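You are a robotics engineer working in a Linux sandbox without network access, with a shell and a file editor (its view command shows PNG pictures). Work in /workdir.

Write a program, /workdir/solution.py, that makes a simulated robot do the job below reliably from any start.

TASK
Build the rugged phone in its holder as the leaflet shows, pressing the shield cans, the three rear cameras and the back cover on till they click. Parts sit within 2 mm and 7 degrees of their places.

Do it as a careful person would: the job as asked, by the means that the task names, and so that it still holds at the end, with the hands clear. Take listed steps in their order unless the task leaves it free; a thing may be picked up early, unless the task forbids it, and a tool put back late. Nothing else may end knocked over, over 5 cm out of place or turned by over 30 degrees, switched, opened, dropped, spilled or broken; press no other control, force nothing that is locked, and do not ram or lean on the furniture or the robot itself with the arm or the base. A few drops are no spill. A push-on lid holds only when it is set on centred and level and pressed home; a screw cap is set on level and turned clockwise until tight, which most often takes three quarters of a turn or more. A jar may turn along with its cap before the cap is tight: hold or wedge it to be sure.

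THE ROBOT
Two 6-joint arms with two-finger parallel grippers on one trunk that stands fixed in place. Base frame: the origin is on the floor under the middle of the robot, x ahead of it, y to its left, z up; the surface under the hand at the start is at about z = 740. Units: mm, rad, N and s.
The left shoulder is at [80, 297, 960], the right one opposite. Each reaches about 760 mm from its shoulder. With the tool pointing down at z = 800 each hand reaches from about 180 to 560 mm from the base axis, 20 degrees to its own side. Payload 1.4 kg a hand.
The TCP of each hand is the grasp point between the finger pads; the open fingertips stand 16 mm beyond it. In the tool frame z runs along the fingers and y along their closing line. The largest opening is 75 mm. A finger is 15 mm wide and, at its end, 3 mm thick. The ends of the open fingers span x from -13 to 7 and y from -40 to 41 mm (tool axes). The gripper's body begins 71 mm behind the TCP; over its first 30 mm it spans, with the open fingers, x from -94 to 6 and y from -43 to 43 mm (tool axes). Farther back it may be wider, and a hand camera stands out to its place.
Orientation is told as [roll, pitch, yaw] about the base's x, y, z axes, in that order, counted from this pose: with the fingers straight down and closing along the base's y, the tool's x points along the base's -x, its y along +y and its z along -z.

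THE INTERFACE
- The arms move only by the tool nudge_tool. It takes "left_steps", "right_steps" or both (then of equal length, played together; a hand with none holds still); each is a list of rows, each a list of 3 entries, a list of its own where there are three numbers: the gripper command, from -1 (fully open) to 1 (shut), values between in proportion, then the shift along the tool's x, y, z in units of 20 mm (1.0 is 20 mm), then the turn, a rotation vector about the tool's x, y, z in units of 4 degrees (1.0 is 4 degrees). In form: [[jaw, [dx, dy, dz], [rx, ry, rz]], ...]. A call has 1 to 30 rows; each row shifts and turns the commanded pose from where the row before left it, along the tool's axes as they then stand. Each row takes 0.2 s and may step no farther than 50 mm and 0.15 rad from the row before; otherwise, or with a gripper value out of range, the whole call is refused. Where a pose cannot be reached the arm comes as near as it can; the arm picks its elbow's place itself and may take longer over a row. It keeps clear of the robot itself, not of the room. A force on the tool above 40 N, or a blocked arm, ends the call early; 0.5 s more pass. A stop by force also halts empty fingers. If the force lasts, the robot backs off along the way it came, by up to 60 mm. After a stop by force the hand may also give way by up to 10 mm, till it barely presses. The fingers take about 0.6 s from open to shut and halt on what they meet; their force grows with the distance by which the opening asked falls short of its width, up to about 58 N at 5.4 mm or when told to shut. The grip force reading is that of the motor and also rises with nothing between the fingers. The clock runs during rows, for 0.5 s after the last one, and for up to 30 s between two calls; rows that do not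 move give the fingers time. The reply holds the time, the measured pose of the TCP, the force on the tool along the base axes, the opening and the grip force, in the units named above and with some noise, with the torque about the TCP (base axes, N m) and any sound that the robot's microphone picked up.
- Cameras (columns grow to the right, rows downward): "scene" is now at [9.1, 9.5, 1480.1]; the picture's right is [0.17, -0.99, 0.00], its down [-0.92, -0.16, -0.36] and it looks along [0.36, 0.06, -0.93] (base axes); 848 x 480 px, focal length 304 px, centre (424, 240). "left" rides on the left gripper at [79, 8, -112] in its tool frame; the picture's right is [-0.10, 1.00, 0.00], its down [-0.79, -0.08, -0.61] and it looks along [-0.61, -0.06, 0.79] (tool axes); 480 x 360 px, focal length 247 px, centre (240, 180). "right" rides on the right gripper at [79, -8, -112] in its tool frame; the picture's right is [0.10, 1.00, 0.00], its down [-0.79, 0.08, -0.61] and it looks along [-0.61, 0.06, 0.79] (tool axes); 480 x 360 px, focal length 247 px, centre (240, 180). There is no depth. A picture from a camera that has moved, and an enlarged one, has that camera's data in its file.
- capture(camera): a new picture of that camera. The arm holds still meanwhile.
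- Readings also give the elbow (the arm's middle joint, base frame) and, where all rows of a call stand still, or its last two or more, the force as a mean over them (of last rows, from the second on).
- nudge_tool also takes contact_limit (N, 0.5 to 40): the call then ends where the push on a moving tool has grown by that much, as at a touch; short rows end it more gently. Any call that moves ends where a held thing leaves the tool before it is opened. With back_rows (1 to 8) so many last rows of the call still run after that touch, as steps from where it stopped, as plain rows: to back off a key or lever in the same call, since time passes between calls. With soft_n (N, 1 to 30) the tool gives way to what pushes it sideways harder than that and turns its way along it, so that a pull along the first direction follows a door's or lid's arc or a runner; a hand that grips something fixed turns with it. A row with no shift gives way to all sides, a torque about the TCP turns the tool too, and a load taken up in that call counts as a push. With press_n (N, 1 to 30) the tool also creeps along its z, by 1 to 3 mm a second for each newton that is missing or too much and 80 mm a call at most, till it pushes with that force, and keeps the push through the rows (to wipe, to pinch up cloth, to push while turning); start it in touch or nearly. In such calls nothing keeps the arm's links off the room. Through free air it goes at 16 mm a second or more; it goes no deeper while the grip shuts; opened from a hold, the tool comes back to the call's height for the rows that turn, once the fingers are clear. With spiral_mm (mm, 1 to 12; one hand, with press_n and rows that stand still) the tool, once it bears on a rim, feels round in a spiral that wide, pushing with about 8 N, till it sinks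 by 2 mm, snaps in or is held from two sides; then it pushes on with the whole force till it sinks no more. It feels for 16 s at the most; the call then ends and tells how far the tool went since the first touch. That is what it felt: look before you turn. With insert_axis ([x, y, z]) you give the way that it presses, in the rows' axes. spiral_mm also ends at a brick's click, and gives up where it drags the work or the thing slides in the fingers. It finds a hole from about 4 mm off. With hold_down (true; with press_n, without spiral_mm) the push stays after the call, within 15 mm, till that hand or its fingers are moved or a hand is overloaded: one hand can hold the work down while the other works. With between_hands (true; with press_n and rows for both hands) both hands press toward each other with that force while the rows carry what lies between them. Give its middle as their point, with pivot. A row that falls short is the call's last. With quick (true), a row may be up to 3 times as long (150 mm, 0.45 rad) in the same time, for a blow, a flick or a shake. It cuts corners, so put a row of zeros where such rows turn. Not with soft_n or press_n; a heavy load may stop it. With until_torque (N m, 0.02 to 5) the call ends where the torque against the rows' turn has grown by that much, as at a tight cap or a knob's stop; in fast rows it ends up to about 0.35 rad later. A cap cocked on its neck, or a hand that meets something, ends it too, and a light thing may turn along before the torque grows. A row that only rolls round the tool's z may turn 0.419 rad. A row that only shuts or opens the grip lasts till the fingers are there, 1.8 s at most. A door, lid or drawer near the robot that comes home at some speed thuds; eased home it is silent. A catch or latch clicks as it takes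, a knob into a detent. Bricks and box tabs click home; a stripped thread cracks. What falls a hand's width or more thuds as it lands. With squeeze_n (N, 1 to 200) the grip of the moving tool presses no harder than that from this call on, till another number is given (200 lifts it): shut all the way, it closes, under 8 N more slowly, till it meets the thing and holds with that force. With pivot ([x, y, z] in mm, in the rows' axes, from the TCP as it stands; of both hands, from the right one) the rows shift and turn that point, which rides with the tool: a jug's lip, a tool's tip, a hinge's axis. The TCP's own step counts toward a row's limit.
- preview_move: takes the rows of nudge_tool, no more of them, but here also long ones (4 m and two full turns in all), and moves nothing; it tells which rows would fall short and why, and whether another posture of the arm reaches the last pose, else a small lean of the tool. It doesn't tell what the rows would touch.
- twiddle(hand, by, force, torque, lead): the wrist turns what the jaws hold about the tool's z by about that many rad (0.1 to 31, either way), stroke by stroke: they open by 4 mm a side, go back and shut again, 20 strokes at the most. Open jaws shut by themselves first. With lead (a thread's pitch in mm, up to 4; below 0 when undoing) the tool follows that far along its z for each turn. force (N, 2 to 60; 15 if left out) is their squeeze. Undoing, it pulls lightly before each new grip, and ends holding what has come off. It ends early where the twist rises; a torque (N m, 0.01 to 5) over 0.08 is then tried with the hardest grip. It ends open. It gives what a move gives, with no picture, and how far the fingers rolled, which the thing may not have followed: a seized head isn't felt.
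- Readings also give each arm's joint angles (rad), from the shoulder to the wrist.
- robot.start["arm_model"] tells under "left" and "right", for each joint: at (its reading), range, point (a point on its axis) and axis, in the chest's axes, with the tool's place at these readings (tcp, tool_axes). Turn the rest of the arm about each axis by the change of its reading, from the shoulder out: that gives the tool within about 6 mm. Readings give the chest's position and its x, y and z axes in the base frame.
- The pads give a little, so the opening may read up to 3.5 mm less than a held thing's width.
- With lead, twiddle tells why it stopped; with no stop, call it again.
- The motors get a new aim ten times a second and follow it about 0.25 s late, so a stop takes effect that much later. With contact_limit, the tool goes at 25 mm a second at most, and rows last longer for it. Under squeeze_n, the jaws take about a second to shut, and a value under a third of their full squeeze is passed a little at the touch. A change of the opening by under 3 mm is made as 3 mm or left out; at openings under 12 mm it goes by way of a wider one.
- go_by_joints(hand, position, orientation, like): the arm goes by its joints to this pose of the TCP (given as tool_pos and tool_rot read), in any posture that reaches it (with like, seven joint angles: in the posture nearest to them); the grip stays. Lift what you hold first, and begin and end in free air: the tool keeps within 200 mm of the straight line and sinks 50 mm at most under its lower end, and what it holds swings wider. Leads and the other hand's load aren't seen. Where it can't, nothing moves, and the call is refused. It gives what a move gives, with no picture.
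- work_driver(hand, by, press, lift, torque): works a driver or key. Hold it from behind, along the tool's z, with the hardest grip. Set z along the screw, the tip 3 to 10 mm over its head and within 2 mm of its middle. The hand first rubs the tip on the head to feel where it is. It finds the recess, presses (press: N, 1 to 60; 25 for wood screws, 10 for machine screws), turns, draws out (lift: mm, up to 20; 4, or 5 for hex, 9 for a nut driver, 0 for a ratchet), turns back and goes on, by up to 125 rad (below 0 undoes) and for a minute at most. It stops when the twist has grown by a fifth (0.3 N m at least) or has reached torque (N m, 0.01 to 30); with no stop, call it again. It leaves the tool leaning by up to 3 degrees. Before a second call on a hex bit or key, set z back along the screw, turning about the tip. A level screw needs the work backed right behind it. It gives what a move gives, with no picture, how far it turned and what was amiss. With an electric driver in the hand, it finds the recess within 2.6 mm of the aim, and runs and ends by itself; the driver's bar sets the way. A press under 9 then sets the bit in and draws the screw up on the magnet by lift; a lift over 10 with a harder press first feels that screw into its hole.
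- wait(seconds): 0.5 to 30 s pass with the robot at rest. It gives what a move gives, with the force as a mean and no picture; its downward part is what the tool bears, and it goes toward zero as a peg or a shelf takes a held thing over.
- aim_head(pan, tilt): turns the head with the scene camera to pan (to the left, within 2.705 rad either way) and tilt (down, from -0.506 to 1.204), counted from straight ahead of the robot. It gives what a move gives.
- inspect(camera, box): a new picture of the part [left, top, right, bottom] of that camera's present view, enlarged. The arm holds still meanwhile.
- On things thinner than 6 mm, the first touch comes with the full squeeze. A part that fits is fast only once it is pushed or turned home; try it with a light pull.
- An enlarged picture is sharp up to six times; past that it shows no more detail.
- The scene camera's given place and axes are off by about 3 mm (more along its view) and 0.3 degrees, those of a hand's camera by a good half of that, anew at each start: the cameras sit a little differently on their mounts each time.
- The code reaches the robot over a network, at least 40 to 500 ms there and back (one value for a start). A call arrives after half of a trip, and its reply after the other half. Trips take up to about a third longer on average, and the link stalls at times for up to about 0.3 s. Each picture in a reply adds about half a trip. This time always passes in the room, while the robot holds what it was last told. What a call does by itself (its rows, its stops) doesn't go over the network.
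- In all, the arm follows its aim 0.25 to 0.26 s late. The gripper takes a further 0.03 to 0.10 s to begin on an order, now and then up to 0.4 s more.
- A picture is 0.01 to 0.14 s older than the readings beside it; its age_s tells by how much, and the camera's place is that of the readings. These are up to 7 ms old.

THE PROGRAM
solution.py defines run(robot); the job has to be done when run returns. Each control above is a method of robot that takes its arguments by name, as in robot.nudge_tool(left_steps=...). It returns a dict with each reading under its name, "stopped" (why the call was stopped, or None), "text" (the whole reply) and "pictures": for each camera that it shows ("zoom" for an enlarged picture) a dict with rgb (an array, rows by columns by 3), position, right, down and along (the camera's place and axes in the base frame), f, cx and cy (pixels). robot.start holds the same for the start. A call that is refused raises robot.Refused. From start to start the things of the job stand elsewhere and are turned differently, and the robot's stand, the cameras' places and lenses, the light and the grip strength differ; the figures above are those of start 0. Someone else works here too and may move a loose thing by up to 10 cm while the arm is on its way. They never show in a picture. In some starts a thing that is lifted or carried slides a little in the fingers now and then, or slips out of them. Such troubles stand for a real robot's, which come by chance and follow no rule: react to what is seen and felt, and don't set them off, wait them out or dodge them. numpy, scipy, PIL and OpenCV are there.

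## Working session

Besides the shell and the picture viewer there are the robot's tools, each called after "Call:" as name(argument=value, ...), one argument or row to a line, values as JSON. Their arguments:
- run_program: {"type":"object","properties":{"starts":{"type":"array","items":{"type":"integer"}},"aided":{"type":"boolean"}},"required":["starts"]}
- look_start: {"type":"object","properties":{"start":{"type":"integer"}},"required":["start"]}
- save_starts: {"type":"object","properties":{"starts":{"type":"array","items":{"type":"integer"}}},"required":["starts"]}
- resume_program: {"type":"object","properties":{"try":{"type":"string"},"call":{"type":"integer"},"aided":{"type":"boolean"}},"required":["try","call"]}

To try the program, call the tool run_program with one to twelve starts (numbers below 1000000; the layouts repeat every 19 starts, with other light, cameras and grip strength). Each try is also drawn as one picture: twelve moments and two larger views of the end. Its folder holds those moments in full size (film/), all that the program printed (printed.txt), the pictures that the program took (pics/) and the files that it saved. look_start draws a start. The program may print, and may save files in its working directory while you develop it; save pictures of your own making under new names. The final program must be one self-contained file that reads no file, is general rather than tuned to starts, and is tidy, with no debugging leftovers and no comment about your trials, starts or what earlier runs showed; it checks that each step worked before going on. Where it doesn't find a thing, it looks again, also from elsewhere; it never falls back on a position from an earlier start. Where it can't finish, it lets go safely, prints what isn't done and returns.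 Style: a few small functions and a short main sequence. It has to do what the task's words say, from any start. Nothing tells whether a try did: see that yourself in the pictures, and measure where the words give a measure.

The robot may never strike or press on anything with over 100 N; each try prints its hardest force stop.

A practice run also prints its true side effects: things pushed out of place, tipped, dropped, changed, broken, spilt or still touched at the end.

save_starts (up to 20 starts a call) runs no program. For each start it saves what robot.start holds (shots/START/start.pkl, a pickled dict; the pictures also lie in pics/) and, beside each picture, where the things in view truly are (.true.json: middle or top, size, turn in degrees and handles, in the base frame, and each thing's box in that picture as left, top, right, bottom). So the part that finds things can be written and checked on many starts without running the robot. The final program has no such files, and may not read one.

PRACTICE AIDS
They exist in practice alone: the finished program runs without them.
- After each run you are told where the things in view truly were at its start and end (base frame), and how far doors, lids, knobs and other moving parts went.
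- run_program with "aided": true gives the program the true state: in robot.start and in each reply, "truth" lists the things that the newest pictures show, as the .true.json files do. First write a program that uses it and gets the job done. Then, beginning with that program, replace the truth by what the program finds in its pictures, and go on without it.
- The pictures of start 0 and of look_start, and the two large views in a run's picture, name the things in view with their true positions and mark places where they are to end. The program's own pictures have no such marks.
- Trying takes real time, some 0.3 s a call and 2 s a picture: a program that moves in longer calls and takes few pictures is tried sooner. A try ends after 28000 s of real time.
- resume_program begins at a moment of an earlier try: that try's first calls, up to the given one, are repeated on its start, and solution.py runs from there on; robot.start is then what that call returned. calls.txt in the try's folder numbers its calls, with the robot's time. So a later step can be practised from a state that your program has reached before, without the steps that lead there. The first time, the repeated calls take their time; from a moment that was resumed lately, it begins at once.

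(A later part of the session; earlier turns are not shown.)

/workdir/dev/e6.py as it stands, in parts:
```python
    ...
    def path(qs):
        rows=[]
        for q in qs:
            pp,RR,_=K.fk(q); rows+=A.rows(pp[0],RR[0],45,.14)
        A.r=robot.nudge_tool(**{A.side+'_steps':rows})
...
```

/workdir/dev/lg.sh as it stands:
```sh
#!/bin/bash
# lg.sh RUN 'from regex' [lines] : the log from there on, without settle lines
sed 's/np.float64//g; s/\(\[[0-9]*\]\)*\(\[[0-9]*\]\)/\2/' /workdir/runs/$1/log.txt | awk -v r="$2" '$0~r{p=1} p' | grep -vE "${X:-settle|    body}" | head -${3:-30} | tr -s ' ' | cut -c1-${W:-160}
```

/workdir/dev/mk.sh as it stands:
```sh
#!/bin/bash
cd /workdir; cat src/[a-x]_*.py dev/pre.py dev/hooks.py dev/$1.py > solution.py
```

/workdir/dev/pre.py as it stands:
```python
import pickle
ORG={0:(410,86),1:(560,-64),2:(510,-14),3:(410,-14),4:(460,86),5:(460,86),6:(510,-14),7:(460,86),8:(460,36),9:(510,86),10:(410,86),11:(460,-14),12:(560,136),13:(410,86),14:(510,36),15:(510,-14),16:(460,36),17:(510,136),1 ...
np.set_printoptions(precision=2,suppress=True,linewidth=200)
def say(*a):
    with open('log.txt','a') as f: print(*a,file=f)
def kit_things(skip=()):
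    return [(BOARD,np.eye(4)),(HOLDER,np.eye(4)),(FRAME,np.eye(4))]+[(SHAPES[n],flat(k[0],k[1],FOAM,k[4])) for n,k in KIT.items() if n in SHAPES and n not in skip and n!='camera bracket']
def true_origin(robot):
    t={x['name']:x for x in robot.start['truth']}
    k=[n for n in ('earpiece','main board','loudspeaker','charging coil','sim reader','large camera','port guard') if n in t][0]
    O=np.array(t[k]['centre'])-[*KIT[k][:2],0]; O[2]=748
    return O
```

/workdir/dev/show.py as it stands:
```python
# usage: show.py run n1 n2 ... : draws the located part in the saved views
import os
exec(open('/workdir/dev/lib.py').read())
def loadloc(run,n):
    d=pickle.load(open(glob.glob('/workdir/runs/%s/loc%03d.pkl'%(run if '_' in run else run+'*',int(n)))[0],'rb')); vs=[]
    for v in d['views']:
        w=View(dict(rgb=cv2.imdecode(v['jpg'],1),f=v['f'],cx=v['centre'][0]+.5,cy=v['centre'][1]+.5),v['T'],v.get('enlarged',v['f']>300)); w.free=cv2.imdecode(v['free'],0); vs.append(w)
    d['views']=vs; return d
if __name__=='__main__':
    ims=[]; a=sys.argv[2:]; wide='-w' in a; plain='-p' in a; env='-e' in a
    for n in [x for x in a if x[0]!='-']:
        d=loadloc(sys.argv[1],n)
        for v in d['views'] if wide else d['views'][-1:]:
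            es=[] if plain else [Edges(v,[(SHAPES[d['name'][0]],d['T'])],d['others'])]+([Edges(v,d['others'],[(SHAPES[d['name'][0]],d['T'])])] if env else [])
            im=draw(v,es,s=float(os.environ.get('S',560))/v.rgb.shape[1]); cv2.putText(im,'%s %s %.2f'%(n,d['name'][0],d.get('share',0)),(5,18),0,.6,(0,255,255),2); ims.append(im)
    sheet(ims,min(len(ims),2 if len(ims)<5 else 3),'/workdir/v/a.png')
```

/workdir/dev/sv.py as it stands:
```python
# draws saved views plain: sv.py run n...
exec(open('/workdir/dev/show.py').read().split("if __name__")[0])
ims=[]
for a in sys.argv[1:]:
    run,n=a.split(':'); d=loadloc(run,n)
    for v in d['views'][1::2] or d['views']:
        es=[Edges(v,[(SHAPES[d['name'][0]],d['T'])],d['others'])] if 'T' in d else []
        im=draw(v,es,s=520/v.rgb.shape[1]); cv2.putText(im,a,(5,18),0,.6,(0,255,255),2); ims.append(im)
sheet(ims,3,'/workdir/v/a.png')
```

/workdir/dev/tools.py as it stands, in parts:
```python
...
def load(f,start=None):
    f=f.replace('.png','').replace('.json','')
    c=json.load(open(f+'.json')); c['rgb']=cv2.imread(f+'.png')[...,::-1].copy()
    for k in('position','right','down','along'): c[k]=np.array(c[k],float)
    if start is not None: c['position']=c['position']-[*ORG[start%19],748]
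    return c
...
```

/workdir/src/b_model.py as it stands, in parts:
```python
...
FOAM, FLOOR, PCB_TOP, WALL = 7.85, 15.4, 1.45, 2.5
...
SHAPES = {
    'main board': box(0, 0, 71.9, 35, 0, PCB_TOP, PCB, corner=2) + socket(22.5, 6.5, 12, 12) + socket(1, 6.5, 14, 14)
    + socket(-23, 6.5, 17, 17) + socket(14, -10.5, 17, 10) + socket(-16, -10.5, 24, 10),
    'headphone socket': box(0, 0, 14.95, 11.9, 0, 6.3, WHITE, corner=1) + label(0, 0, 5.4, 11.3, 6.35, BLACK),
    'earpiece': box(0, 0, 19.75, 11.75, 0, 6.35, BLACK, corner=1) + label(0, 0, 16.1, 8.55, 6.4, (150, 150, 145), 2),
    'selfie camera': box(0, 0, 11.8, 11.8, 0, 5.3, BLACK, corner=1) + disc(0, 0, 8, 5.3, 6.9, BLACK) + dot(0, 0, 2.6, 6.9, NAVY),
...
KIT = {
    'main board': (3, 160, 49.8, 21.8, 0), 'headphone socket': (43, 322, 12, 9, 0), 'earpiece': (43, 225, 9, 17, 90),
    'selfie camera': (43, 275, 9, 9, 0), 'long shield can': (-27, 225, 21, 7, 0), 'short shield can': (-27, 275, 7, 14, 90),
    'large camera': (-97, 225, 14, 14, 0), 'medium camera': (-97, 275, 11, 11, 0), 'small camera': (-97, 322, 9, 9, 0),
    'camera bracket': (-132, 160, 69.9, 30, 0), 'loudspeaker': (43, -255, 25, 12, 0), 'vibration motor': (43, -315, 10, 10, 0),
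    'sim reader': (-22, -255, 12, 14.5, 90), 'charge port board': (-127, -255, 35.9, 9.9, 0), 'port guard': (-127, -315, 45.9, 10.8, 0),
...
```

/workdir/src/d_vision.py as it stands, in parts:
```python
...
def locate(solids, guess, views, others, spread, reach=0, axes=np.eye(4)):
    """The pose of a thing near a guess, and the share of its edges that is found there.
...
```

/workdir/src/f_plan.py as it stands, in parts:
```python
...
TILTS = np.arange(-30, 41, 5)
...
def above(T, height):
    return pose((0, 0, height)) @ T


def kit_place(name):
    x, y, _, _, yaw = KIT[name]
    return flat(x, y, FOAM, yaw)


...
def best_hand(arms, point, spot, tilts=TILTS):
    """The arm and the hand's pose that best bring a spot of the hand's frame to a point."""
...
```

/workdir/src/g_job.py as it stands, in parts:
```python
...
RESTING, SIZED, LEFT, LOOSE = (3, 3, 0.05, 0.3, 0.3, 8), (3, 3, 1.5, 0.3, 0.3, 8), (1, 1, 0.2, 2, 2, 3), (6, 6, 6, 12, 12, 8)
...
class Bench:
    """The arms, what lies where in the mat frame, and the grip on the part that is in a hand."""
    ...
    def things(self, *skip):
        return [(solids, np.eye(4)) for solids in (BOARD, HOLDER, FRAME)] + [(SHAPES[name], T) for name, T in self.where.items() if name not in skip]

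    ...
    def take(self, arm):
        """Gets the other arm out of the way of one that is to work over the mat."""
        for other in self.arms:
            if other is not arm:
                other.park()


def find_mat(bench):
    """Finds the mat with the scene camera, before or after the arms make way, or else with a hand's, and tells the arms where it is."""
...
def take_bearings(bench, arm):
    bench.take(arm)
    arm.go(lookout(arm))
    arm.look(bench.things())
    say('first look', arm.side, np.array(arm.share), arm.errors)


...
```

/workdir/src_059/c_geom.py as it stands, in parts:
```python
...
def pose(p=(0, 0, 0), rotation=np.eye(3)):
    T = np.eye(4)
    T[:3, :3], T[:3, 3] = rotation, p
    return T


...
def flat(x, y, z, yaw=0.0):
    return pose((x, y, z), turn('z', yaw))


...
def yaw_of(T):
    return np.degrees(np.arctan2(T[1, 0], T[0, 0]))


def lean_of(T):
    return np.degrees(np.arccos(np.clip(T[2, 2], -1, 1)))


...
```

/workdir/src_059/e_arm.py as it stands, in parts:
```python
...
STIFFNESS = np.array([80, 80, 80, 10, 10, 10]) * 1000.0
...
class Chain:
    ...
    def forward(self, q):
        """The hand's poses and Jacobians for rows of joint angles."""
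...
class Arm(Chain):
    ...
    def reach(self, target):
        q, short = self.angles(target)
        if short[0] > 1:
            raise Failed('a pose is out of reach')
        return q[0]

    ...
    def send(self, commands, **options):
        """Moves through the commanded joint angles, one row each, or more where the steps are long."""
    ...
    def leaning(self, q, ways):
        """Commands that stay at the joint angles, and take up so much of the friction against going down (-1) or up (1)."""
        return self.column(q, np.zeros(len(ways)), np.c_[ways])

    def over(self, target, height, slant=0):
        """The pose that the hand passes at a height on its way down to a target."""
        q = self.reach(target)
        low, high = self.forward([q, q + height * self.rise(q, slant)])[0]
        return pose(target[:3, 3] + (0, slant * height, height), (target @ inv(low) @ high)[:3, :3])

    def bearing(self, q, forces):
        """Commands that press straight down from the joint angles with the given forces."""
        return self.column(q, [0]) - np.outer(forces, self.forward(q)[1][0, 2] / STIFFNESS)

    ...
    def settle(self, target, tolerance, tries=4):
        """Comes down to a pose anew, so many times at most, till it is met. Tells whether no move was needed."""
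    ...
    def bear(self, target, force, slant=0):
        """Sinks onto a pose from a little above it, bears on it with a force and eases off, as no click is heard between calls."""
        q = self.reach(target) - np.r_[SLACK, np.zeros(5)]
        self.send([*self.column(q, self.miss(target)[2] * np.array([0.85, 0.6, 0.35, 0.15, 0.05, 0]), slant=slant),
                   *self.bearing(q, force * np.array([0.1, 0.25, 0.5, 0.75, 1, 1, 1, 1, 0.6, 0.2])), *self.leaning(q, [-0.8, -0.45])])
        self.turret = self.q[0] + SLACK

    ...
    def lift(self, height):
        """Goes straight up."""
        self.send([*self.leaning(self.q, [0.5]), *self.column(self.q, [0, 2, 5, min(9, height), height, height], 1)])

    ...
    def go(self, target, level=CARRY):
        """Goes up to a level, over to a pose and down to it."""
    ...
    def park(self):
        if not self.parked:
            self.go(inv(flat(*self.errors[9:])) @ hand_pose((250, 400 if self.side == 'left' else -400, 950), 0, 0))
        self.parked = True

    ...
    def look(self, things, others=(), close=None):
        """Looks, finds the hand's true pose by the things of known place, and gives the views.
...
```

```bash
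cd /workdir; cat > dev/st6.py <<'E'
import re,glob,sys,collections
out=collections.defaultdict(list)
for f in sorted(sum((glob.glob('/workdir/runs/%s*/log.txt'%a) for a in sys.argv[1:]),[])):
    seq=[]
    for l in open(f):
        m=re.match(r'\s+press (\w+) (\d+) (\w+)',l)
        if m: seq.append(m[2])
        if l.startswith('STOP') and seq: seq.append('!')
        m=re.match(r'DONE (.*) \d+',l)
        if m:
            if m[1].split()[-1] in('can','cover','camera') and 'selfie' not in m[1]: out[m[1]].append((seq[-1] if seq else '0')+('*'+f.split('start')[1].split('/')[0] if '!' in seq or len(seq)>5 else ''))
            seq=[]
for k,v in out.items(): print(k,sorted(collections.Counter(v).items()))
E
python3 dev/st6.py 054 057 059 062; grep -B1 -A1 "blocked" runs/05[479]*/log.txt | cut -c1-60,130-230 | head -20; W=100 dev/lg.sh 062_start105 '^charging coil' 10; python3 dev/sv.py 062_start102:79 062_start102:80 062_start102:81 062_start105:79 && echo ok
```

```text
long shield can [('0', 4), ('15', 27)]
short shield can [('0', 1), ('15', 30)]
large camera [('0', 4), ('15', 26), ('29', 1)]
medium camera [('0', 9), ('15', 21), ('22', 1)]
small camera [('0', 4), ('15', 25), ('22', 2)]
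back cover [('15', 4), ('22', 11), ('29', 3), ('29*41', 1), ('29*6', 1), ('29*96', 1), ('36*86', 1), ('46*108', 1)]
runs/054_start41/log.txt-  on [-0.15  0.36  1.24] 
runs/054_start41/log.txt:STOP stopped in row 11 (left hand):is now the measured one [ 1.1 -0.4  8.1] 0.0 stopped in row 11 (left hand): the arm was blocked (hand
runs/054_start41/log.txt-  press left 36 False [-0.3  0.6  1
--
runs/054_start41/log.txt-  on [-0.81  0.8   1.15] 
runs/054_start41/log.txt:STOP stopped in row 11 (left hand):is now the measured one [-0.5  0.7  7.6] 0.0 stopped in row 11 (left hand): the arm was blocked (hand
runs/054_start41/log.txt-  press left 36 False [-4.3  2.8  0
--
runs/057_start6/log.txt-  on [1.52 0.44 0.86] 
runs/057_start6/log.txt:STOP stopped in row 12 (right hand):is now the measured one [-2.2 -1.8  4.6] 0.0 stopped in row 12 (right hand): the arm was blocked (han
runs/057_start6/log.txt-  press right 29 True [-3.3 -2.4  1.
--
runs/059_start96/log.txt-  on [0.95 1.08 0.67] 
runs/059_start96/log.txt:STOP stopped in row 12 (right hand) is now the measured one [-1.3 -1.   6.1] 0.0 stopped in row 12 (right hand): the arm was blocked (ha
runs/059_start96/log.txt-  press right 29 True [-0.3  0.   0
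charging coil left 270 0 cost 1.88 [(8.0), (8.0)] clock 731.0
[75] see [0.97 0.97] 0.66 [ 1.15 -0.89 -0.89] [-0.1 0.2 -0.1]
[76] see [0.94 0.94] 0.67 [-0.19 -0.52 -0.25] [-0.2 0.1 0.1]
[77] see [0.97 0.98] 0.65 [ 0.11 0.04 -0.18] [-0.1 0.1 0. ]
[78] see [0.88 0.69] 0.66 [-0.49 0.59 0.22] [ 0. 0. -0.2]
[79] see [0.95 0.9 ] 0.66 [-0.06 -0.23 -0.05] [-0. -0. 0.]
[80] see [0.93 0.84] 0.65 [ 0.77 0.26 -0.05] [-0.1 0.1 0.2]
[81] see [0.9 0.73] 0.65 [-0.53 -0.07 -0.02] [-0. -0. -0.1]
[82] see [0.89 0.75] 0.66 [0.31 0.13 0.06] [-0.1 0. 0.1]
FAILED charging coil the fingers do not get round the charging coil [('left', 50.2), ('right', 66.1)
ok
```

View /workdir/v/a.png

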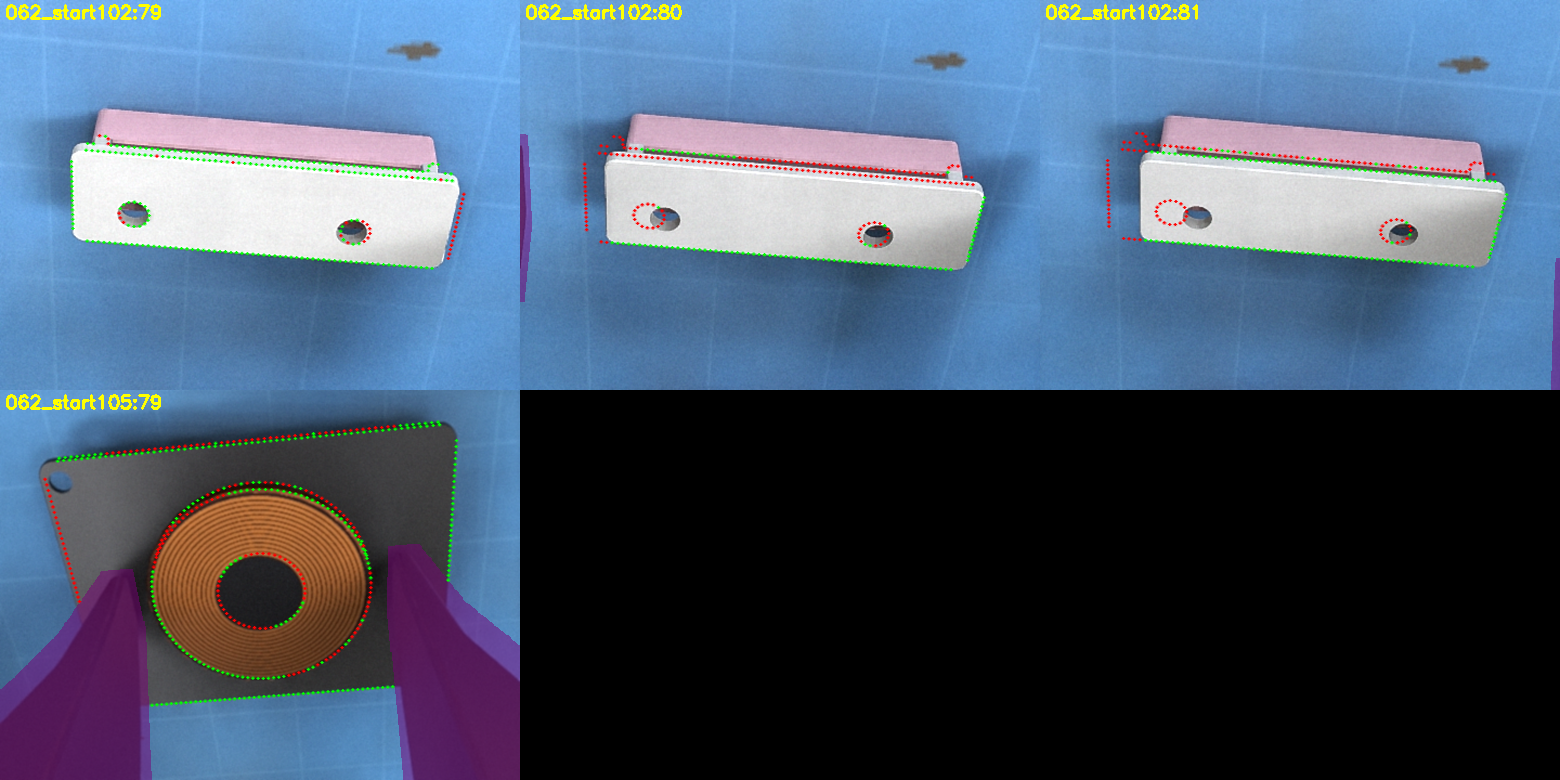

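```bash
cd /workdir; ls -t dev | head -30 | tr '\n' ' '; cat dev/sv.py; grep -l "back cover" dev/t5*.py dev/t6*.py dev/*fit*.py 2>/dev/null; cat dev/lib.py 2>/dev/null | head -30
```

```text
st6.py t64.py creep2.py t63.py t68.py t67.py t66.py t65.py t62.py st5.py creep.py jlog.py lg.sh sv.py drop.py t61.py t60.py t59.py t58.py t57.py s2.py t56.py t55.py surveys.pkl t54.py dr.sh t53.py t52.py t51.py t50.py # draws saved views plain: sv.py run n...
exec(open('/workdir/dev/show.py').read().split("if __name__")[0])
ims=[]
for a in sys.argv[1:]:
    run,n=a.split(':'); d=loadloc(run,n)
    for v in d['views'][1::2] or d['views']:
        es=[Edges(v,[(SHAPES[d['name'][0]],d['T'])],d['others'])] if 'T' in d else []
        im=draw(v,es,s=520/v.rgb.shape[1]); cv2.putText(im,a,(5,18),0,.6,(0,255,255),2); ims.append(im)
sheet(ims,3,'/workdir/v/a.png')
dev/t54.py
dev/t56.py
dev/t57.py
dev/t61.py
dev/t62.py
dev/t66.py
dev/t67.py
import glob,json,pickle,os,sys,time
for f in sorted(glob.glob('/workdir/src/[a-x]_*.py')): exec(compile(open(f).read(),f,'exec'))
np.set_printoptions(precision=2,suppress=True,linewidth=160)
ORG={0:(410,86),1:(560,-64),2:(510,-14),3:(410,-14),4:(460,86),5:(460,86),6:(510,-14),7:(460,86),8:(460,36),9:(510,86),10:(410,86),11:(460,-14),12:(560,136),13:(410,86),14:(510,36),15:(510,-14),16:(460,36),17:(510,136),18:(510,86)}
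def loadpic(f):
    f=f.replace('.png','').replace('.json','')
    c=json.load(open(f+'.json')); c['rgb']=cv2.imread(f+'.png')[...,::-1].copy(); return c
def loadview(f,start):
    c=loadpic(f); v=View(c,pose(-np.array([*ORG[start%19],748.]))@camera_pose(c)); v.name=f; return v
def kit_things(skip=()):
    return [(BOARD,np.eye(4)),(HOLDER,np.eye(4)),(FRAME,np.eye(4))]+[(SHAPES[n],flat(k[0],k[1],FOAM,k[4])) for n,k in KIT.items() if n in SHAPES and n not in skip and n!='camera bracket']
def draw(view,edges,s=2,reach=3):
    im=cv2.resize(view.rgb.astype(np.uint8)[...,::-1],None,fx=s,fy=s,interpolation=cv2.INTER_CUBIC)
    m=cv2.resize(view.free,im.shape[1::-1],interpolation=cv2.INTER_NEAREST)==0
    im[m]=im[m]//2+np.array([60,0,60],np.uint8)
    for e in edges:
        if not len(e.points): continue
        f,st=peaks(e.responses(reach),np.zeros(len(e.points)),1.0)
        for p,ok in zip(view.pixels(e.points),(st>.35)&(abs(f)<1.2)):
            cv2.circle(im,tuple(np.rint(((p+.5)*s-.5)*16).astype(int)),16,(0,255,0) if ok else (0,0,255),-1,cv2.LINE_AA,4)
    return im
def sheet(ims,cols,out):
    h=max(i.shape[0] for i in ims); w=max(i.shape[1] for i in ims)
    M=np.zeros((-(-len(ims)//cols)*h,cols*w,3),np.uint8)
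    for k,i in enumerate(ims): M[k//cols*h:k//cols*h+i.shape[0],k%cols*w:k%cols*w+i.shape[1]]=i
    cv2.imwrite(out,M)
def rectify(v,T,x0,x1,y0,y1,s=8,grid=5,gain=1.):
    # picture right = +x, up = +y in the frame T
    xs=np.arange(x0,x1,1/s)+.5/s; ys=np.arange(y1,y0,-1/s)-.5/s
    P=np.stack(np.broadcast_arrays(xs[None,:],ys[:,None],0.),-1)
```

```bash
cd /workdir; cat dev/t66.py; head -20 dev/show.py
```

```text
# share and pose on saved looks, with and without the hue response
exec(open('/workdir/dev/show.py').read().split("if __name__")[0]); import collections; cv2.setNumThreads(1)
Old=Edges
def hues(rgb):
    logs=np.log(rgb+15); return logs-logs.mean(-1,keepdims=True)
class New(Old):
    def __init__(self, view, things, others=()):
        Old.__init__(self,view,things,others)
        uv=view.pixels(self.points); n=len(uv)
        _,colour=cast([*things,*others],view.T[:3,3],view.rays(np.vstack([uv+1.5*self.normal,uv-1.5*self.normal])))
        self.hue=hues(colour[:n])-hues(colour[n:])
    def responses(self, reach):
        uv, across = self.view.pixels(self.points), np.arange(-2 * reach - 2, 2 * reach + 3) / 2
        middle = uv[:, None] + self.normal[:, None] * across[:, None]
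        along = self.normal[:, ::-1] * (1, -1)
        profile = np.mean([self.view.sample(middle + k * along[:, None]) for k in (-2, -1, 0, 1, 2)], 0)
        p=np.array([np.einsum('nkc,nc->nk', profile, self.change/(0.5*(self.change**2).sum(1))[:,None]),np.einsum('nkc,nc->nk', hues(profile), self.hue/(0.5*(self.hue**2).sum(1)+K)[:,None])])
        slope=np.maximum(p[...,4:]-p[...,:-4],0).max(0)
        return slope / (slope + 0.5)
K=float(os.environ.get('K',.1))
if __name__=='__main__' and len(sys.argv)<2:
  acc=collections.defaultdict(list); rng=np.random.default_rng(0)
  for r in sorted(glob.glob('/workdir/runs/059_*')):
    for f in sorted(glob.glob(r+'/loc*.pkl'))[:110]:
        d=pickle.load(open(f,'rb'))
        if 'T' not in d or len(d['views'])!=2 or d['spread']==LOOSE or d['share']<.3 or d['name']==['back cover']: continue
        inph=d['T'][2,3]>12
        if not inph and rng.random()>.3: continue
        d=loadloc(os.path.basename(r),f[-7:-4]); name=d['name'][0]; out=[]
        for Edges in (Old,New):
            T,s=locate(SHAPES[name],d['guess'],d['views'],d['others'],d['spread'])
            w=np.mean([locate(SHAPES[name],d['guess']@flat(*o),d['views'],d['others'],d['spread'])[1] for o in ((7,6,0,30),(-6,-8,0,-35))])
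            out+=[s,w,*T[:2,3]]
        acc[name,inph].append([d['share'],*out])
  for (name,inph),v in sorted(acc.items()):
    v=np.array(v); print('%-19s'%name,'PM'[not inph],'was %.2f old %.2f/%.2f new %.2f/%.2f'%(*v[:,[0,1,2,5,6]].mean(0),),'min %.2f %.2f'%(*v[:,[1,5]].min(0),),'shift',np.abs(v[:,7:9]-v[:,3:5]).max(1).max().round(2))
# usage: show.py run n1 n2 ... : draws the located part in the saved views
import os
exec(open('/workdir/dev/lib.py').read())
def loadloc(run,n):
    d=pickle.load(open(glob.glob('/workdir/runs/%s/loc%03d.pkl'%(run if '_' in run else run+'*',int(n)))[0],'rb')); vs=[]
    for v in d['views']:
        w=View(dict(rgb=cv2.imdecode(v['jpg'],1),f=v['f'],cx=v['centre'][0]+.5,cy=v['centre'][1]+.5),v['T'],v.get('enlarged',v['f']>300)); w.free=cv2.imdecode(v['free'],0); vs.append(w)
    d['views']=vs; return d
if __name__=='__main__':
    ims=[]; a=sys.argv[2:]; wide='-w' in a; plain='-p' in a; env='-e' in a
    for n in [x for x in a if x[0]!='-']:
        d=loadloc(sys.argv[1],n)
        for v in d['views'] if wide else d['views'][-1:]:
            es=[] if plain else [Edges(v,[(SHAPES[d['name'][0]],d['T'])],d['others'])]+([Edges(v,d['others'],[(SHAPES[d['name'][0]],d['T'])])] if env else [])
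            im=draw(v,es,s=float(os.environ.get('S',560))/v.rgb.shape[1]); cv2.putText(im,'%s %s %.2f'%(n,d['name'][0],d.get('share',0)),(5,18),0,.6,(0,255,255),2); ims.append(im)
    sheet(ims,min(len(ims),2 if len(ims)<5 else 3),'/workdir/v/a.png')
```

```bash
cd /workdir; cat > dev/t69.py <<'E'
# depth-free fits of wide parts: old way against a level fit first
exec(open('/workdir/dev/show.py').read().split("if __name__")[0]); import collections; cv2.setNumThreads(1)
def old(s,T,v,o):
    near,far=(locate(s,T,v,o,SIZED,r) for r in (0,5)); return far if far[1]>max(near[1]+.12,.45) else near
def new(s,T,v,o):
    near,far=(locate(s,T,v,o,RESTING,r) for r in (0,5)); a=far if far[1]>max(near[1]+.12,.45) else near
    return max(a,locate(s,a[0],v,o,SIZED),key=lambda m:m[1])
def multi(s,T,v,o):
    near,far=(locate(s,T,v,o,RESTING,r) for r in (0,5)); a=far if far[1]>max(near[1]+.12,.45) else near
    ray=v[0].T[:3,3]-a[0][:3,3]
    return max([a]+[locate(s,pose(ray/ray[2]*dz)@a[0],v,o,(1,1,1,.3,.3,2)) for dz in (-1.5,0,1.5)],key=lambda m:m[1])
acc=collections.defaultdict(list)
for r in sorted(glob.glob('/workdir/runs/059_*')+glob.glob('/workdir/runs/062_*'))[int(sys.argv[1])::2]:
    for f in sorted(glob.glob(r+'/loc*.pkl')):
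        d=pickle.load(open(f,'rb'))
        if 'T' not in d or d['spread']!=SIZED or d['share']<.3: continue
        d=loadloc(os.path.basename(r),f[-7:-4]); name=d['name'][0]; G=d['guess']
        if name not in KIT or np.linalg.norm((G-kit_place(name))[:2,3])>9: continue
        G=kit_place(name) if np.linalg.norm((G-kit_place(name))[:2,3])>2.5 or abs(G[2,3]-FOAM)>2 else flat(*G[:2,3],FOAM,yaw_of(G))
        acc[name].append([x for m in (old,new,multi) for T,s in [m(SHAPES[name],G,d['views'],d['others'])] for x in (s,T[2,3]-FOAM)]+[int(r.split('start')[1]),int(f[-7:-4])])
pickle.dump(dict(acc),open('/workdir/dev/sized%s.pkl'%sys.argv[1],'wb'))
E
export OMP_NUM_THREADS=1 OPENBLAS_NUM_THREADS=1; time (python3 dev/t69.py 0 & python3 dev/t69.py 1; wait)
cat > dev/t69b.py <<'E'
import pickle,numpy as np
np.set_printoptions(precision=2,suppress=True,linewidth=200)
a,b=(pickle.load(open('/workdir/dev/sized%d.pkl'%k,'rb')) for k in (0,1))
for n in a:
    v=np.array(a[n]+b.get(n,[])); print('%-18s'%n,len(v),*['| %.2f min %.2f z %.2f sd %.2f max %.1f'%(v[:,k].mean(),v[:,k].min(),v[:,k+1].mean(),v[:,k+1].std(),np.abs(v[:,k+1]).max()) for k in (0,2,4)])
    for w in v[np.abs(v[:,1]-v[:,5])>.7][:6]: print('     ',w)
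E
python3 dev/t69b.py
```

```text
main board         61 | 0.83 min 0.75 z -0.13 sd 0.12 max 0.5 | 0.83 min 0.76 z -0.06 sd 0.09 max 0.5 | 0.83 min 0.76 z -0.09 sd 0.11 max 0.5
charge port board  63 | 0.81 min 0.62 z 0.20 sd 0.20 max 0.8 | 0.82 min 0.62 z 0.10 sd 0.19 max 0.7 | 0.82 min 0.62 z 0.10 sd 0.18 max 0.5
port guard         53 | 0.92 min 0.58 z -0.19 sd 0.87 max 2.9 | 0.93 min 0.46 z -0.22 sd 0.72 max 2.2 | 0.93 min 0.46 z -0.22 sd 0.77 max 2.2
      [  0.88   0.02   0.98  -1.23   0.98  -1.5  102.    79.  ]
      [  0.64  -0.66   0.46  -1.52   0.46  -1.62 102.    80.  ]
      [  0.82   0.07   0.84  -0.75   0.88  -1.26 108.    73.  ]
      [  0.58  -2.86   0.68  -0.     0.7   -0.43 108.    75.  ]
battery            69 | 0.79 min 0.66 z -0.03 sd 0.43 max 1.1 | 0.80 min 0.60 z -0.09 sd 0.32 max 1.0 | 0.80 min 0.62 z -0.18 sd 0.44 max 1.9
      [ 0.79  0.11  0.79  0.02  0.85 -1.2  79.   95.  ]
      [ 0.77  0.22  0.82 -0.95  0.82 -0.98 79.   96.  ]
      [  0.75   0.37   0.83   0.02   0.85  -0.8  106.    75.  ]
      [  0.73   0.5    0.8   -0.54   0.81  -0.59 106.    76.  ]
      [  0.66  -1.07   0.6   -0.66   0.62  -1.87 108.    93.  ]
      [ 0.76  0.25  0.76  0.02  0.76 -0.85 78.   99.  ]
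charging coil      66 | 0.78 min 0.65 z -0.02 sd 0.48 max 1.7 | 0.78 min 0.68 z 0.11 sd 0.27 max 1.5 | 0.79 min 0.69 z 0.14 sd 0.30 max 1.7
      [  0.81  -1.1    0.85  -0.06   0.85  -0.03 104.    90.  ]
      [  0.66  -0.89   0.69   0.34   0.7    0.4  105.    75.  ]
      [  0.66  -1.05   0.71   0.27   0.71   0.32 105.    76.  ]
      [  0.66  -1.13   0.7    0.21   0.7    0.27 105.    77.  ]
      [  0.66  -0.87   0.69   0.45   0.71   0.51 105.    78.  ]
      [  0.66  -0.91   0.69   0.42   0.7    0.47 105.    79.  ]
real	1m53.091s
user	3m37.352s
sys	0m1.664s
```

```bash
cd /workdir; S=760 python3 dev/show.py 062_start102 80 79 -w -e && echo ok
```

```text
ok
```

View /workdir/v/a.png

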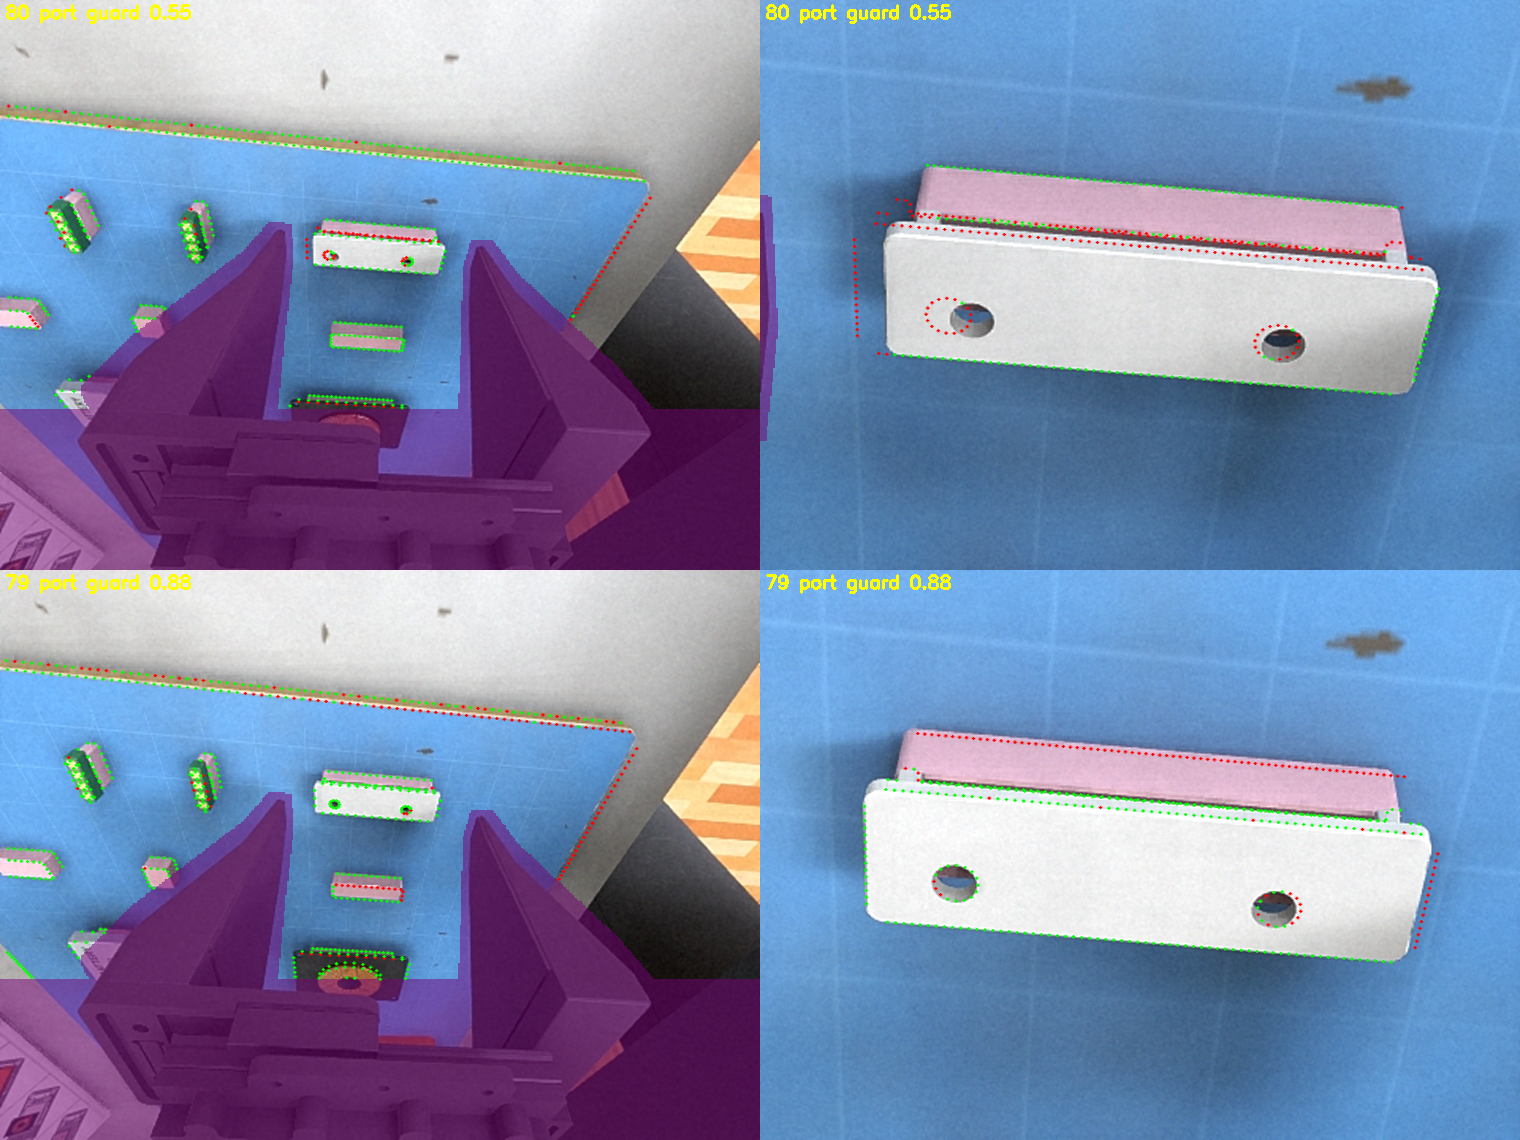

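```bash
cd /workdir; cat > dev/force.py <<'E'
def run(robot):
    bench=Bench(robot); find_mat(bench); bench.where.pop('camera bracket')
    for arm in bench.arms:
      take_bearings(bench,arm)
      for tilts in (TILTS[TILTS>0],):
        try: _,hand=best_hand([arm],np.array([0,-10,FLOOR]),(-5,0,0),tilts)
        except Failed: continue
        bench.take(arm); arm.jaw=0; arm.go(above(hand,20)); arm.look(bench.things())
        say(arm.side,'yaw',round(yaw_of(hand)),'tilt',round(lean_of(hand)),arm.reach(hand),'compliance',(arm.forward(arm.reach(hand))[1][0,2]**2/STIFFNESS))
        for force in (15,29,36,46,56):
          for hold in (0,1):
            arm.settle(arm.over(hand,4),(1.5,1.5,1.5),3); arm.bear(hand,3); q=arm.q
            try:
                arm.send([*arm.bearing(q,force*np.r_[0:9]/8)][:9] if hold else [*arm.bearing(q,force*np.r_[0,3,5,7,8]/8)]); say(' ',force,hold,'F',arm.force,'moved',(arm.forward(arm.q)[0][0]-arm.forward(q)[0][0])[:3,3],'lag',1000*(arm.command-arm.q),arm.reply['text'].splitlines()[-1][:60])
                arm.send([*arm.bearing(q,force*np.r_[6,4,2,1,0]/8),*arm.leaning(q,[-0.5,0])])
            except Stopped: say(' ',force,hold,'stopped')
            arm.lift(10)
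      arm.park()
E
dev/mk.sh force
```

```text
(no output)
```

Call:
run_program(
  starts=[108,107],
  aided=true,
)

```text
start 108: the program ran to its end; ended at 338 s after 140 calls; force stops 2, the hardest at 44 N; side effects: none; picture: runs/067_start108/film.png
truly, at the start (base frame, mm): earpiece middle [453.0, 311.0, 759.0], turned 0.0 degrees; selfie camera middle [453.0, 361.0, 759.0], turned -90.0 degrees; headphone socket middle [453.0, 408.0, 759.0], turned -90.0 degrees; loudspeaker middle [453.0, -169.0, 759.0], turned -90.0 degrees; vibration motor middle [453.0, -229.0, 759.0], turned -90.0 degrees; sim reader middle [388.0, -169.0, 759.0], turned 0.0 degrees; antenna strip middle [398.0, -229.0, 759.0], turned -90.0 degrees; antenna strip middle [353.0, -229.0, 759.0], turned -90.0 degrees; main board middle [413.0, 246.0, 758.0], turned -90.0 degrees; charge port board middle [283.0, -169.0, 758.0], turned -90.0 degrees; port guard middle [283.0, -229.0, 759.0], turned -90.0 degrees; flat battery middle [423.0, -82.0, 760.0], turned -90.0 degrees; charging coil middle [288.0, -84.0, 758.0], turned -90.0 degrees; long shield can middle [383.0, 311.0, 758.0], turned -90.0 degrees; short shield can middle [383.0, 361.0, 758.0], turned 0.0 degrees; large camera middle [313.0, 311.0, 760.0], turned -90.0 degrees
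truly, at the end (base frame, mm): earpiece middle [453.0, 311.0, 759.0], turned 0.0 degrees; selfie camera middle [453.0, 361.0, 759.0], turned -90.0 degrees; headphone socket middle [453.0, 408.0, 759.0], turned -90.0 degrees; loudspeaker middle [453.0, -169.0, 759.0], turned -90.0 degrees; vibration motor middle [453.0, -229.0, 759.0], turned -90.0 degrees; sim reader middle [388.0, -169.0, 759.0], turned 0.0 degrees; antenna strip middle [398.0, -229.0, 759.0], turned -90.0 degrees; antenna strip middle [353.0, -229.0, 759.0], turned -90.0 degrees; main board middle [413.0, 246.0, 758.0], turned -90.0 degrees; charge port board middle [283.0, -169.0, 758.0], turned -90.0 degrees; port guard middle [283.0, -229.0, 759.0], turned -90.0 degrees; flat battery middle [423.0, -82.0, 760.0], turned -90.0 degrees; charging coil middle [288.0, -84.0, 758.0], turned -90.0 degrees; long shield can middle [383.0, 311.0, 758.0], turned -90.0 degrees; large camera middle [313.0, 311.0, 760.0], turned -90.0 degrees; rugged back cover middle [251.0, 117.0, 760.0], turned -45.0 degrees

start 107: the program ran to its end; ended at 363 s after 148 calls; force stops 0; side effects: none; picture: runs/067_start107/film.png
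truly, at the start (base frame, mm): earpiece middle [603.0, 361.0, 759.0], turned 0.0 degrees; selfie camera middle [603.0, 411.0, 759.0], turned -90.0 degrees; headphone socket middle [603.0, 458.0, 759.0], turned -90.0 degrees; loudspeaker middle [603.0, -119.0, 759.0], turned -90.0 degrees; vibration motor middle [603.0, -179.0, 759.0], turned -90.0 degrees; sim reader middle [538.0, -119.0, 759.0], turned 0.0 degrees; antenna strip middle [548.0, -179.0, 759.0], turned -90.0 degrees; antenna strip middle [503.0, -179.0, 759.0], turned -90.0 degrees; main board middle [563.0, 296.0, 758.0], turned -90.0 degrees; camera bracket middle [541.0, 451.0, 751.0], turned 120.0 degrees; charge port board middle [433.0, -119.0, 758.0], turned -90.0 degrees; port guard middle [433.0, -179.0, 759.0], turned -90.0 degrees; flat battery middle [573.0, -32.0, 760.0], turned -90.0 degrees; charging coil middle [438.0, -34.0, 758.0], turned -90.0 degrees; long shield can middle [533.0, 361.0, 758.0], turned -90.0 degrees; short shield can middle [533.0, 411.0, 758.0], turned 0.0 degrees
truly, at the end (base frame, mm): earpiece middle [603.0, 361.0, 759.0], turned 0.0 degrees; selfie camera middle [603.0, 411.0, 759.0], turned -90.0 degrees; headphone socket middle [603.0, 458.0, 759.0], turned -90.0 degrees; loudspeaker middle [603.0, -119.0, 759.0], turned -90.0 degrees; vibration motor middle [603.0, -179.0, 759.0], turned -90.0 degrees; sim reader middle [538.0, -119.0, 759.0], turned 0.0 degrees; antenna strip middle [548.0, -179.0, 759.0], turned -90.0 degrees; antenna strip middle [503.0, -179.0, 759.0], turned -90.0 degrees; main board middle [563.0, 296.0, 758.0], turned -90.0 degrees; camera bracket middle [541.0, 451.0, 751.0], turned 120.0 degrees; charge port board middle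 [433.0, -119.0, 758.0], turned -90.0 degrees; port guard middle [433.0, -179.0, 759.0], turned -90.0 degrees; flat battery middle [573.0, -32.0, 760.0], turned -90.0 degrees; charging coil middle [438.0, -34.0, 758.0], turned -90.0 degrees; long shield can middle [533.0, 361.0, 758.0], turned -90.0 degrees; large camera middle [463.0, 361.0, 760.0], turned -90.0 degrees
```

```bash
cd /workdir; cat runs/067_start*/log.txt | grep -v settle | tr -s ' ' | cut -c1-150 | sed 's/chest axes.*//; s/the commanded pose.*//' 
```

```text
[1]mat scene [562.1 136.59 747.44] -0.05 [0.75 0.42]
first look left [0.78] [ -0. 0.01 -0. 0.02 0.01 0.01 -0. 0. -0. 556.53 137.68 745.54 -0.02]
left yaw 0 tilt 15 [0.34 1.14 0.85 0.87 1.65 0.32] compliance [0. 3.34 0.96 0.08 0. 0. ]
 15 0 F [ 0.6 -0.5 15.7] moved [-1.68 0.33 -4.93] lag [ -4.01 101.51 58.82 35.15 0.67 -7.67] 
 15 1 F [ 3.4 -2.3 18.1] moved [-1.01 0.54 -4.12] lag [ -3.52 104.67 56.92 39.26 -1.48 -5.55] 
STOP stopped in row 6 (left hand): the arm was blocked (hand on something outside); 
 29 0 stopped
 29 1 F [-1.6 0.1 27.3] moved [ -7.39 2.3 -14.19] lag [ -2.16 177.21 102.77 71.67 6.92 -5.88] stops so far: 1
STOP stopped in row 1 (left hand): the arm was blocked (hand on something outside); 
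 29 1 stopped
STOP stopped in row 6 (left hand): the arm was blocked (hand on something outside); 
 36 0 stopped
STOP stopped in row 9 (left hand): the arm was blocked (hand on something outside); 
 36 1 stopped
STOP stopped in row 8 (left hand): the arm was blocked (hand on something outside); 
 46 0 stopped
STOP stopped in row 9 (left hand): the arm was blocked (hand on something outside); 
 46 1 stopped
STOP stopped in row 8 (left hand): the arm was blocked (hand on something outside); 
 56 0 stopped
STOP stopped in row 8 (left hand): the arm was blocked (hand on something outside); 
 56 1 stopped
first look right [0.89] [ -0.01 0.01 0. 0.02 -0.01 -0.03 -0. -0. -0. 556.62 135.87 746.27 -0.23]
right yaw 45 tilt 40 [ 0.71 1.33 0.57 0.51 1.52 -0.03] compliance [0. 5.2 1.88 1.88 0. 0. ]
STOP stopped in row 6 (right hand): the arm was blocked (hand on something outside); 
 15 0 stopped
STOP stopped in row 9 (right hand): the arm was blocked (hand on something outside); 
 15 1 stopped
STOP stopped in row 9 (right hand): the arm was blocked (hand on something outside); 
 29 0 stopped
STOP stopped in row 9 (right hand): the arm was blocked (hand on something outside); 
 29 1 stopped
STOP stopped in row 9 (right hand): the arm was blocked (hand on something outside); 
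 36 0 stopped
STOP stopped in row 10 (right hand): the arm was blocked (hand on something outside); 
 36 1 stopped
STOP stopped in row 10 (right hand): the arm was blocked (hand on something outside); 
 46 0 stopped
STOP stopped in row 12 (right hand): the arm was blocked (hand on something outside); 
 46 1 stopped
STOP stopped in row 9 (right hand): the arm was blocked (hand on something outside); 
 56 0 stopped
STOP stopped in row 10 (right hand): the arm was blocked (hand on something outside); 
 56 1 stopped
[1]mat scene [406.32 91.39 750.54] 0.0 [0.68 0.38]
first look left [0.83] [ -0.02 0.03 -0.01 0.05 -0.01 -0.03 -0. 0. 0. 398.34 86.47 746.35 0.25]
left yaw 0 tilt 10 [0.59 0.7 1.66 0.55 1.66 0.6 ] compliance [0. 2.08 0.7 0.05 0.01 0. ]
 15 0 F [ 1.7 -0.7 13.6] moved [-1.96 0.11 -4.42] lag [-4.57 78.63 50.7 25.67 8.85 -8.35] 
 15 1 F [ 0.2 -1.1 14.1] moved [-2.41 0.68 -4.42] lag [-3.75 80.75 47.03 25.92 12.15 -7.59] 
 29 0 F [ 0.9 -0.8 25.9] moved [-6.25 3.08 -9.65] lag [ -5.35 139.84 86.56 49.66 23.4 -13.15] 
 29 1 F [ 1.2 -1.2 26.3] moved [-6.33 1.72 -8.74] lag [ -4.8 145.21 79.85 55.04 30.03 -12.88] 
 36 0 F [ 2.6 -2.2 32.4] moved [ -9.31 2.44 -14.37] lag [ -7.65 169.78 98.29 71.99 37.08 -18.55] 
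 36 1 F [ 2.5 -4.1 31.4] moved [ -8.55 2.94 -14.26] lag [ -3.49 169.91 97.69 70.89 45.16 -12.8 ] 
STOP stopped in row 6 (left hand): the arm was blocked (hand on something outside); 
 46 0 stopped
STOP stopped in row 9 (left hand): the arm was blocked (hand on something outside); 
 46 1 stopped
STOP stopped in row 8 (left hand): the force on the tool passed its limit at 44 N (the readings are from after the stop); 
 56 0 stopped
STOP stopped in row 9 (left hand): the force on the tool passed its limit at 43 N (the readings are from after the stop); 
 56 1 stopped
first look right [0.88] [ 0.03 -0.02 0.01 -0.06 0.01 0.05 0. -0. 0. 419.26 92.48 755.35 0.34]
right yaw 15 tilt 15 [0.79 1.2 0.72 1.07 1.7 0.49] compliance [0. 3.07 0.78 0. 0. 0. ]
 15 0 F [ 0.3 -0.2 15.8] moved [-1.65 -2.21 -0.91] lag [ -2.11 112.62 36.39 -4.04 -1.35 2.9 ] stops so far: 4, the hardest at 44 N
 15 1 F [-3.9 -3.4 16.7] moved [-1.96 -1.48 -1.61] lag [ -4. 109.35 39.47 -4.04 0.5 3.29] stops so far: 4, the hardest at 44 N
 29 0 F [-1.4 -1.1 29. ] moved [-6.05 -5.99 -8.22] lag [ -5.7 190.21 71.56 -7.66 -4.52 0.66] stops so far: 4, the hardest at 44 N
 29 1 F [-0.7 -0.9 27.9] moved [-6.26 -6. -8.42] lag [ -4.61 182.33 85.48 -22.57 -0.3 3.77] stops so far: 4, the hardest at 44 N
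STOP stopped in row 6 (right hand): the arm was blocked (hand on something outside); 
 36 0 stopped
STOP stopped in row 9 (right hand): the arm was blocked (hand on something outside); 
 36 1 stopped
STOP stopped in row 8 (right hand): the arm was blocked (hand on something outside); 
 46 0 stopped
STOP stopped in row 9 (right hand): the arm was blocked (hand on something outside); 
 46 1 stopped
STOP stopped in row 7 (right hand): the arm was blocked (hand on something outside); 
 56 0 stopped
STOP stopped in row 8 (right hand): the arm was blocked (hand on something outside); 
 56 1 stopped
```

```bash
cd /workdir; cp -r src src_062; cat dev/t61.py | head -40; cat dev/ed.py
```

```text
exec(open('/workdir/dev/t17.py').read().split("if __name__")[0])
def story(n,name,T,upto,seed=0):
    arms=fake_arms(n); rng=np.random.default_rng(seed)
    for a in arms: a.errors[:6]=rng.normal(0,0.025,6)*(seed>0)
    where={k:kit_place(k) for k in KIT}; where['back cover']=flat(-130,-20,0,0); where['camera bracket']=flat(-180,220,0,0)
    for k in list(PARTS)[:list(PARTS).index(name)]: where[k]=(where[PARTS[k][1]] if PARTS[k][1] else np.eye(4))@pose(PARTS[k][0])
    where[name]=T; goal=pose(PARTS[name][0]); txt=''
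    things=[(BOARD,np.eye(4)),(HOLDER,np.eye(4)),(FRAME,np.eye(4))]+[(SHAPES[k],T) for k,T in where.items() if k!=name]
    for leg in range(3):
        try: g,to=plan(arms,name,where[name],goal,things)
        except Failed as e: txt+='FAIL'; break
        txt+='%s%d/%d%s:%.0f'%(g.arm.side[0],g.yaw,g.tilt,'s' if g.axes[:2,3].any() else '',g.cost); where[name]=to
        if to is goal: break
        txt+='>%d '%yaw_of(to)
    return txt
M,P='main board','charge port board'
C=[(M,kit_place(M)),(M,pose((2.5,108,7.65),turn('x',-26.4))),(M,pose((1.8,135,4),turn('x',14.4))),(M,flat(-70,130,0,50)),(P,kit_place(P)),(P,flat(-70,-220,0,20)),(P,flat(-50,-120,0,100))]
for n in range(int(sys.argv[1]),19,2): print(n,' | '.join(story(n,name,T,name,n) for name,T in C),flush=True)
def sub(f,a,b,n=1):
    s=open('/workdir/src/'+f).read(); assert s.count(a)>=1,(f,a); assert n!=1 or s.count(a)==1,(f,a,s.count(a)); open('/workdir/src/'+f,'w').write(s.replace(a,b))
def between(f,a,b,new):
    s=open('/workdir/src/'+f).read(); i=s.index(a); j=s.index(b,i) if b else len(s); open('/workdir/src/'+f,'w').write(s[:i]+new+s[j:])
```

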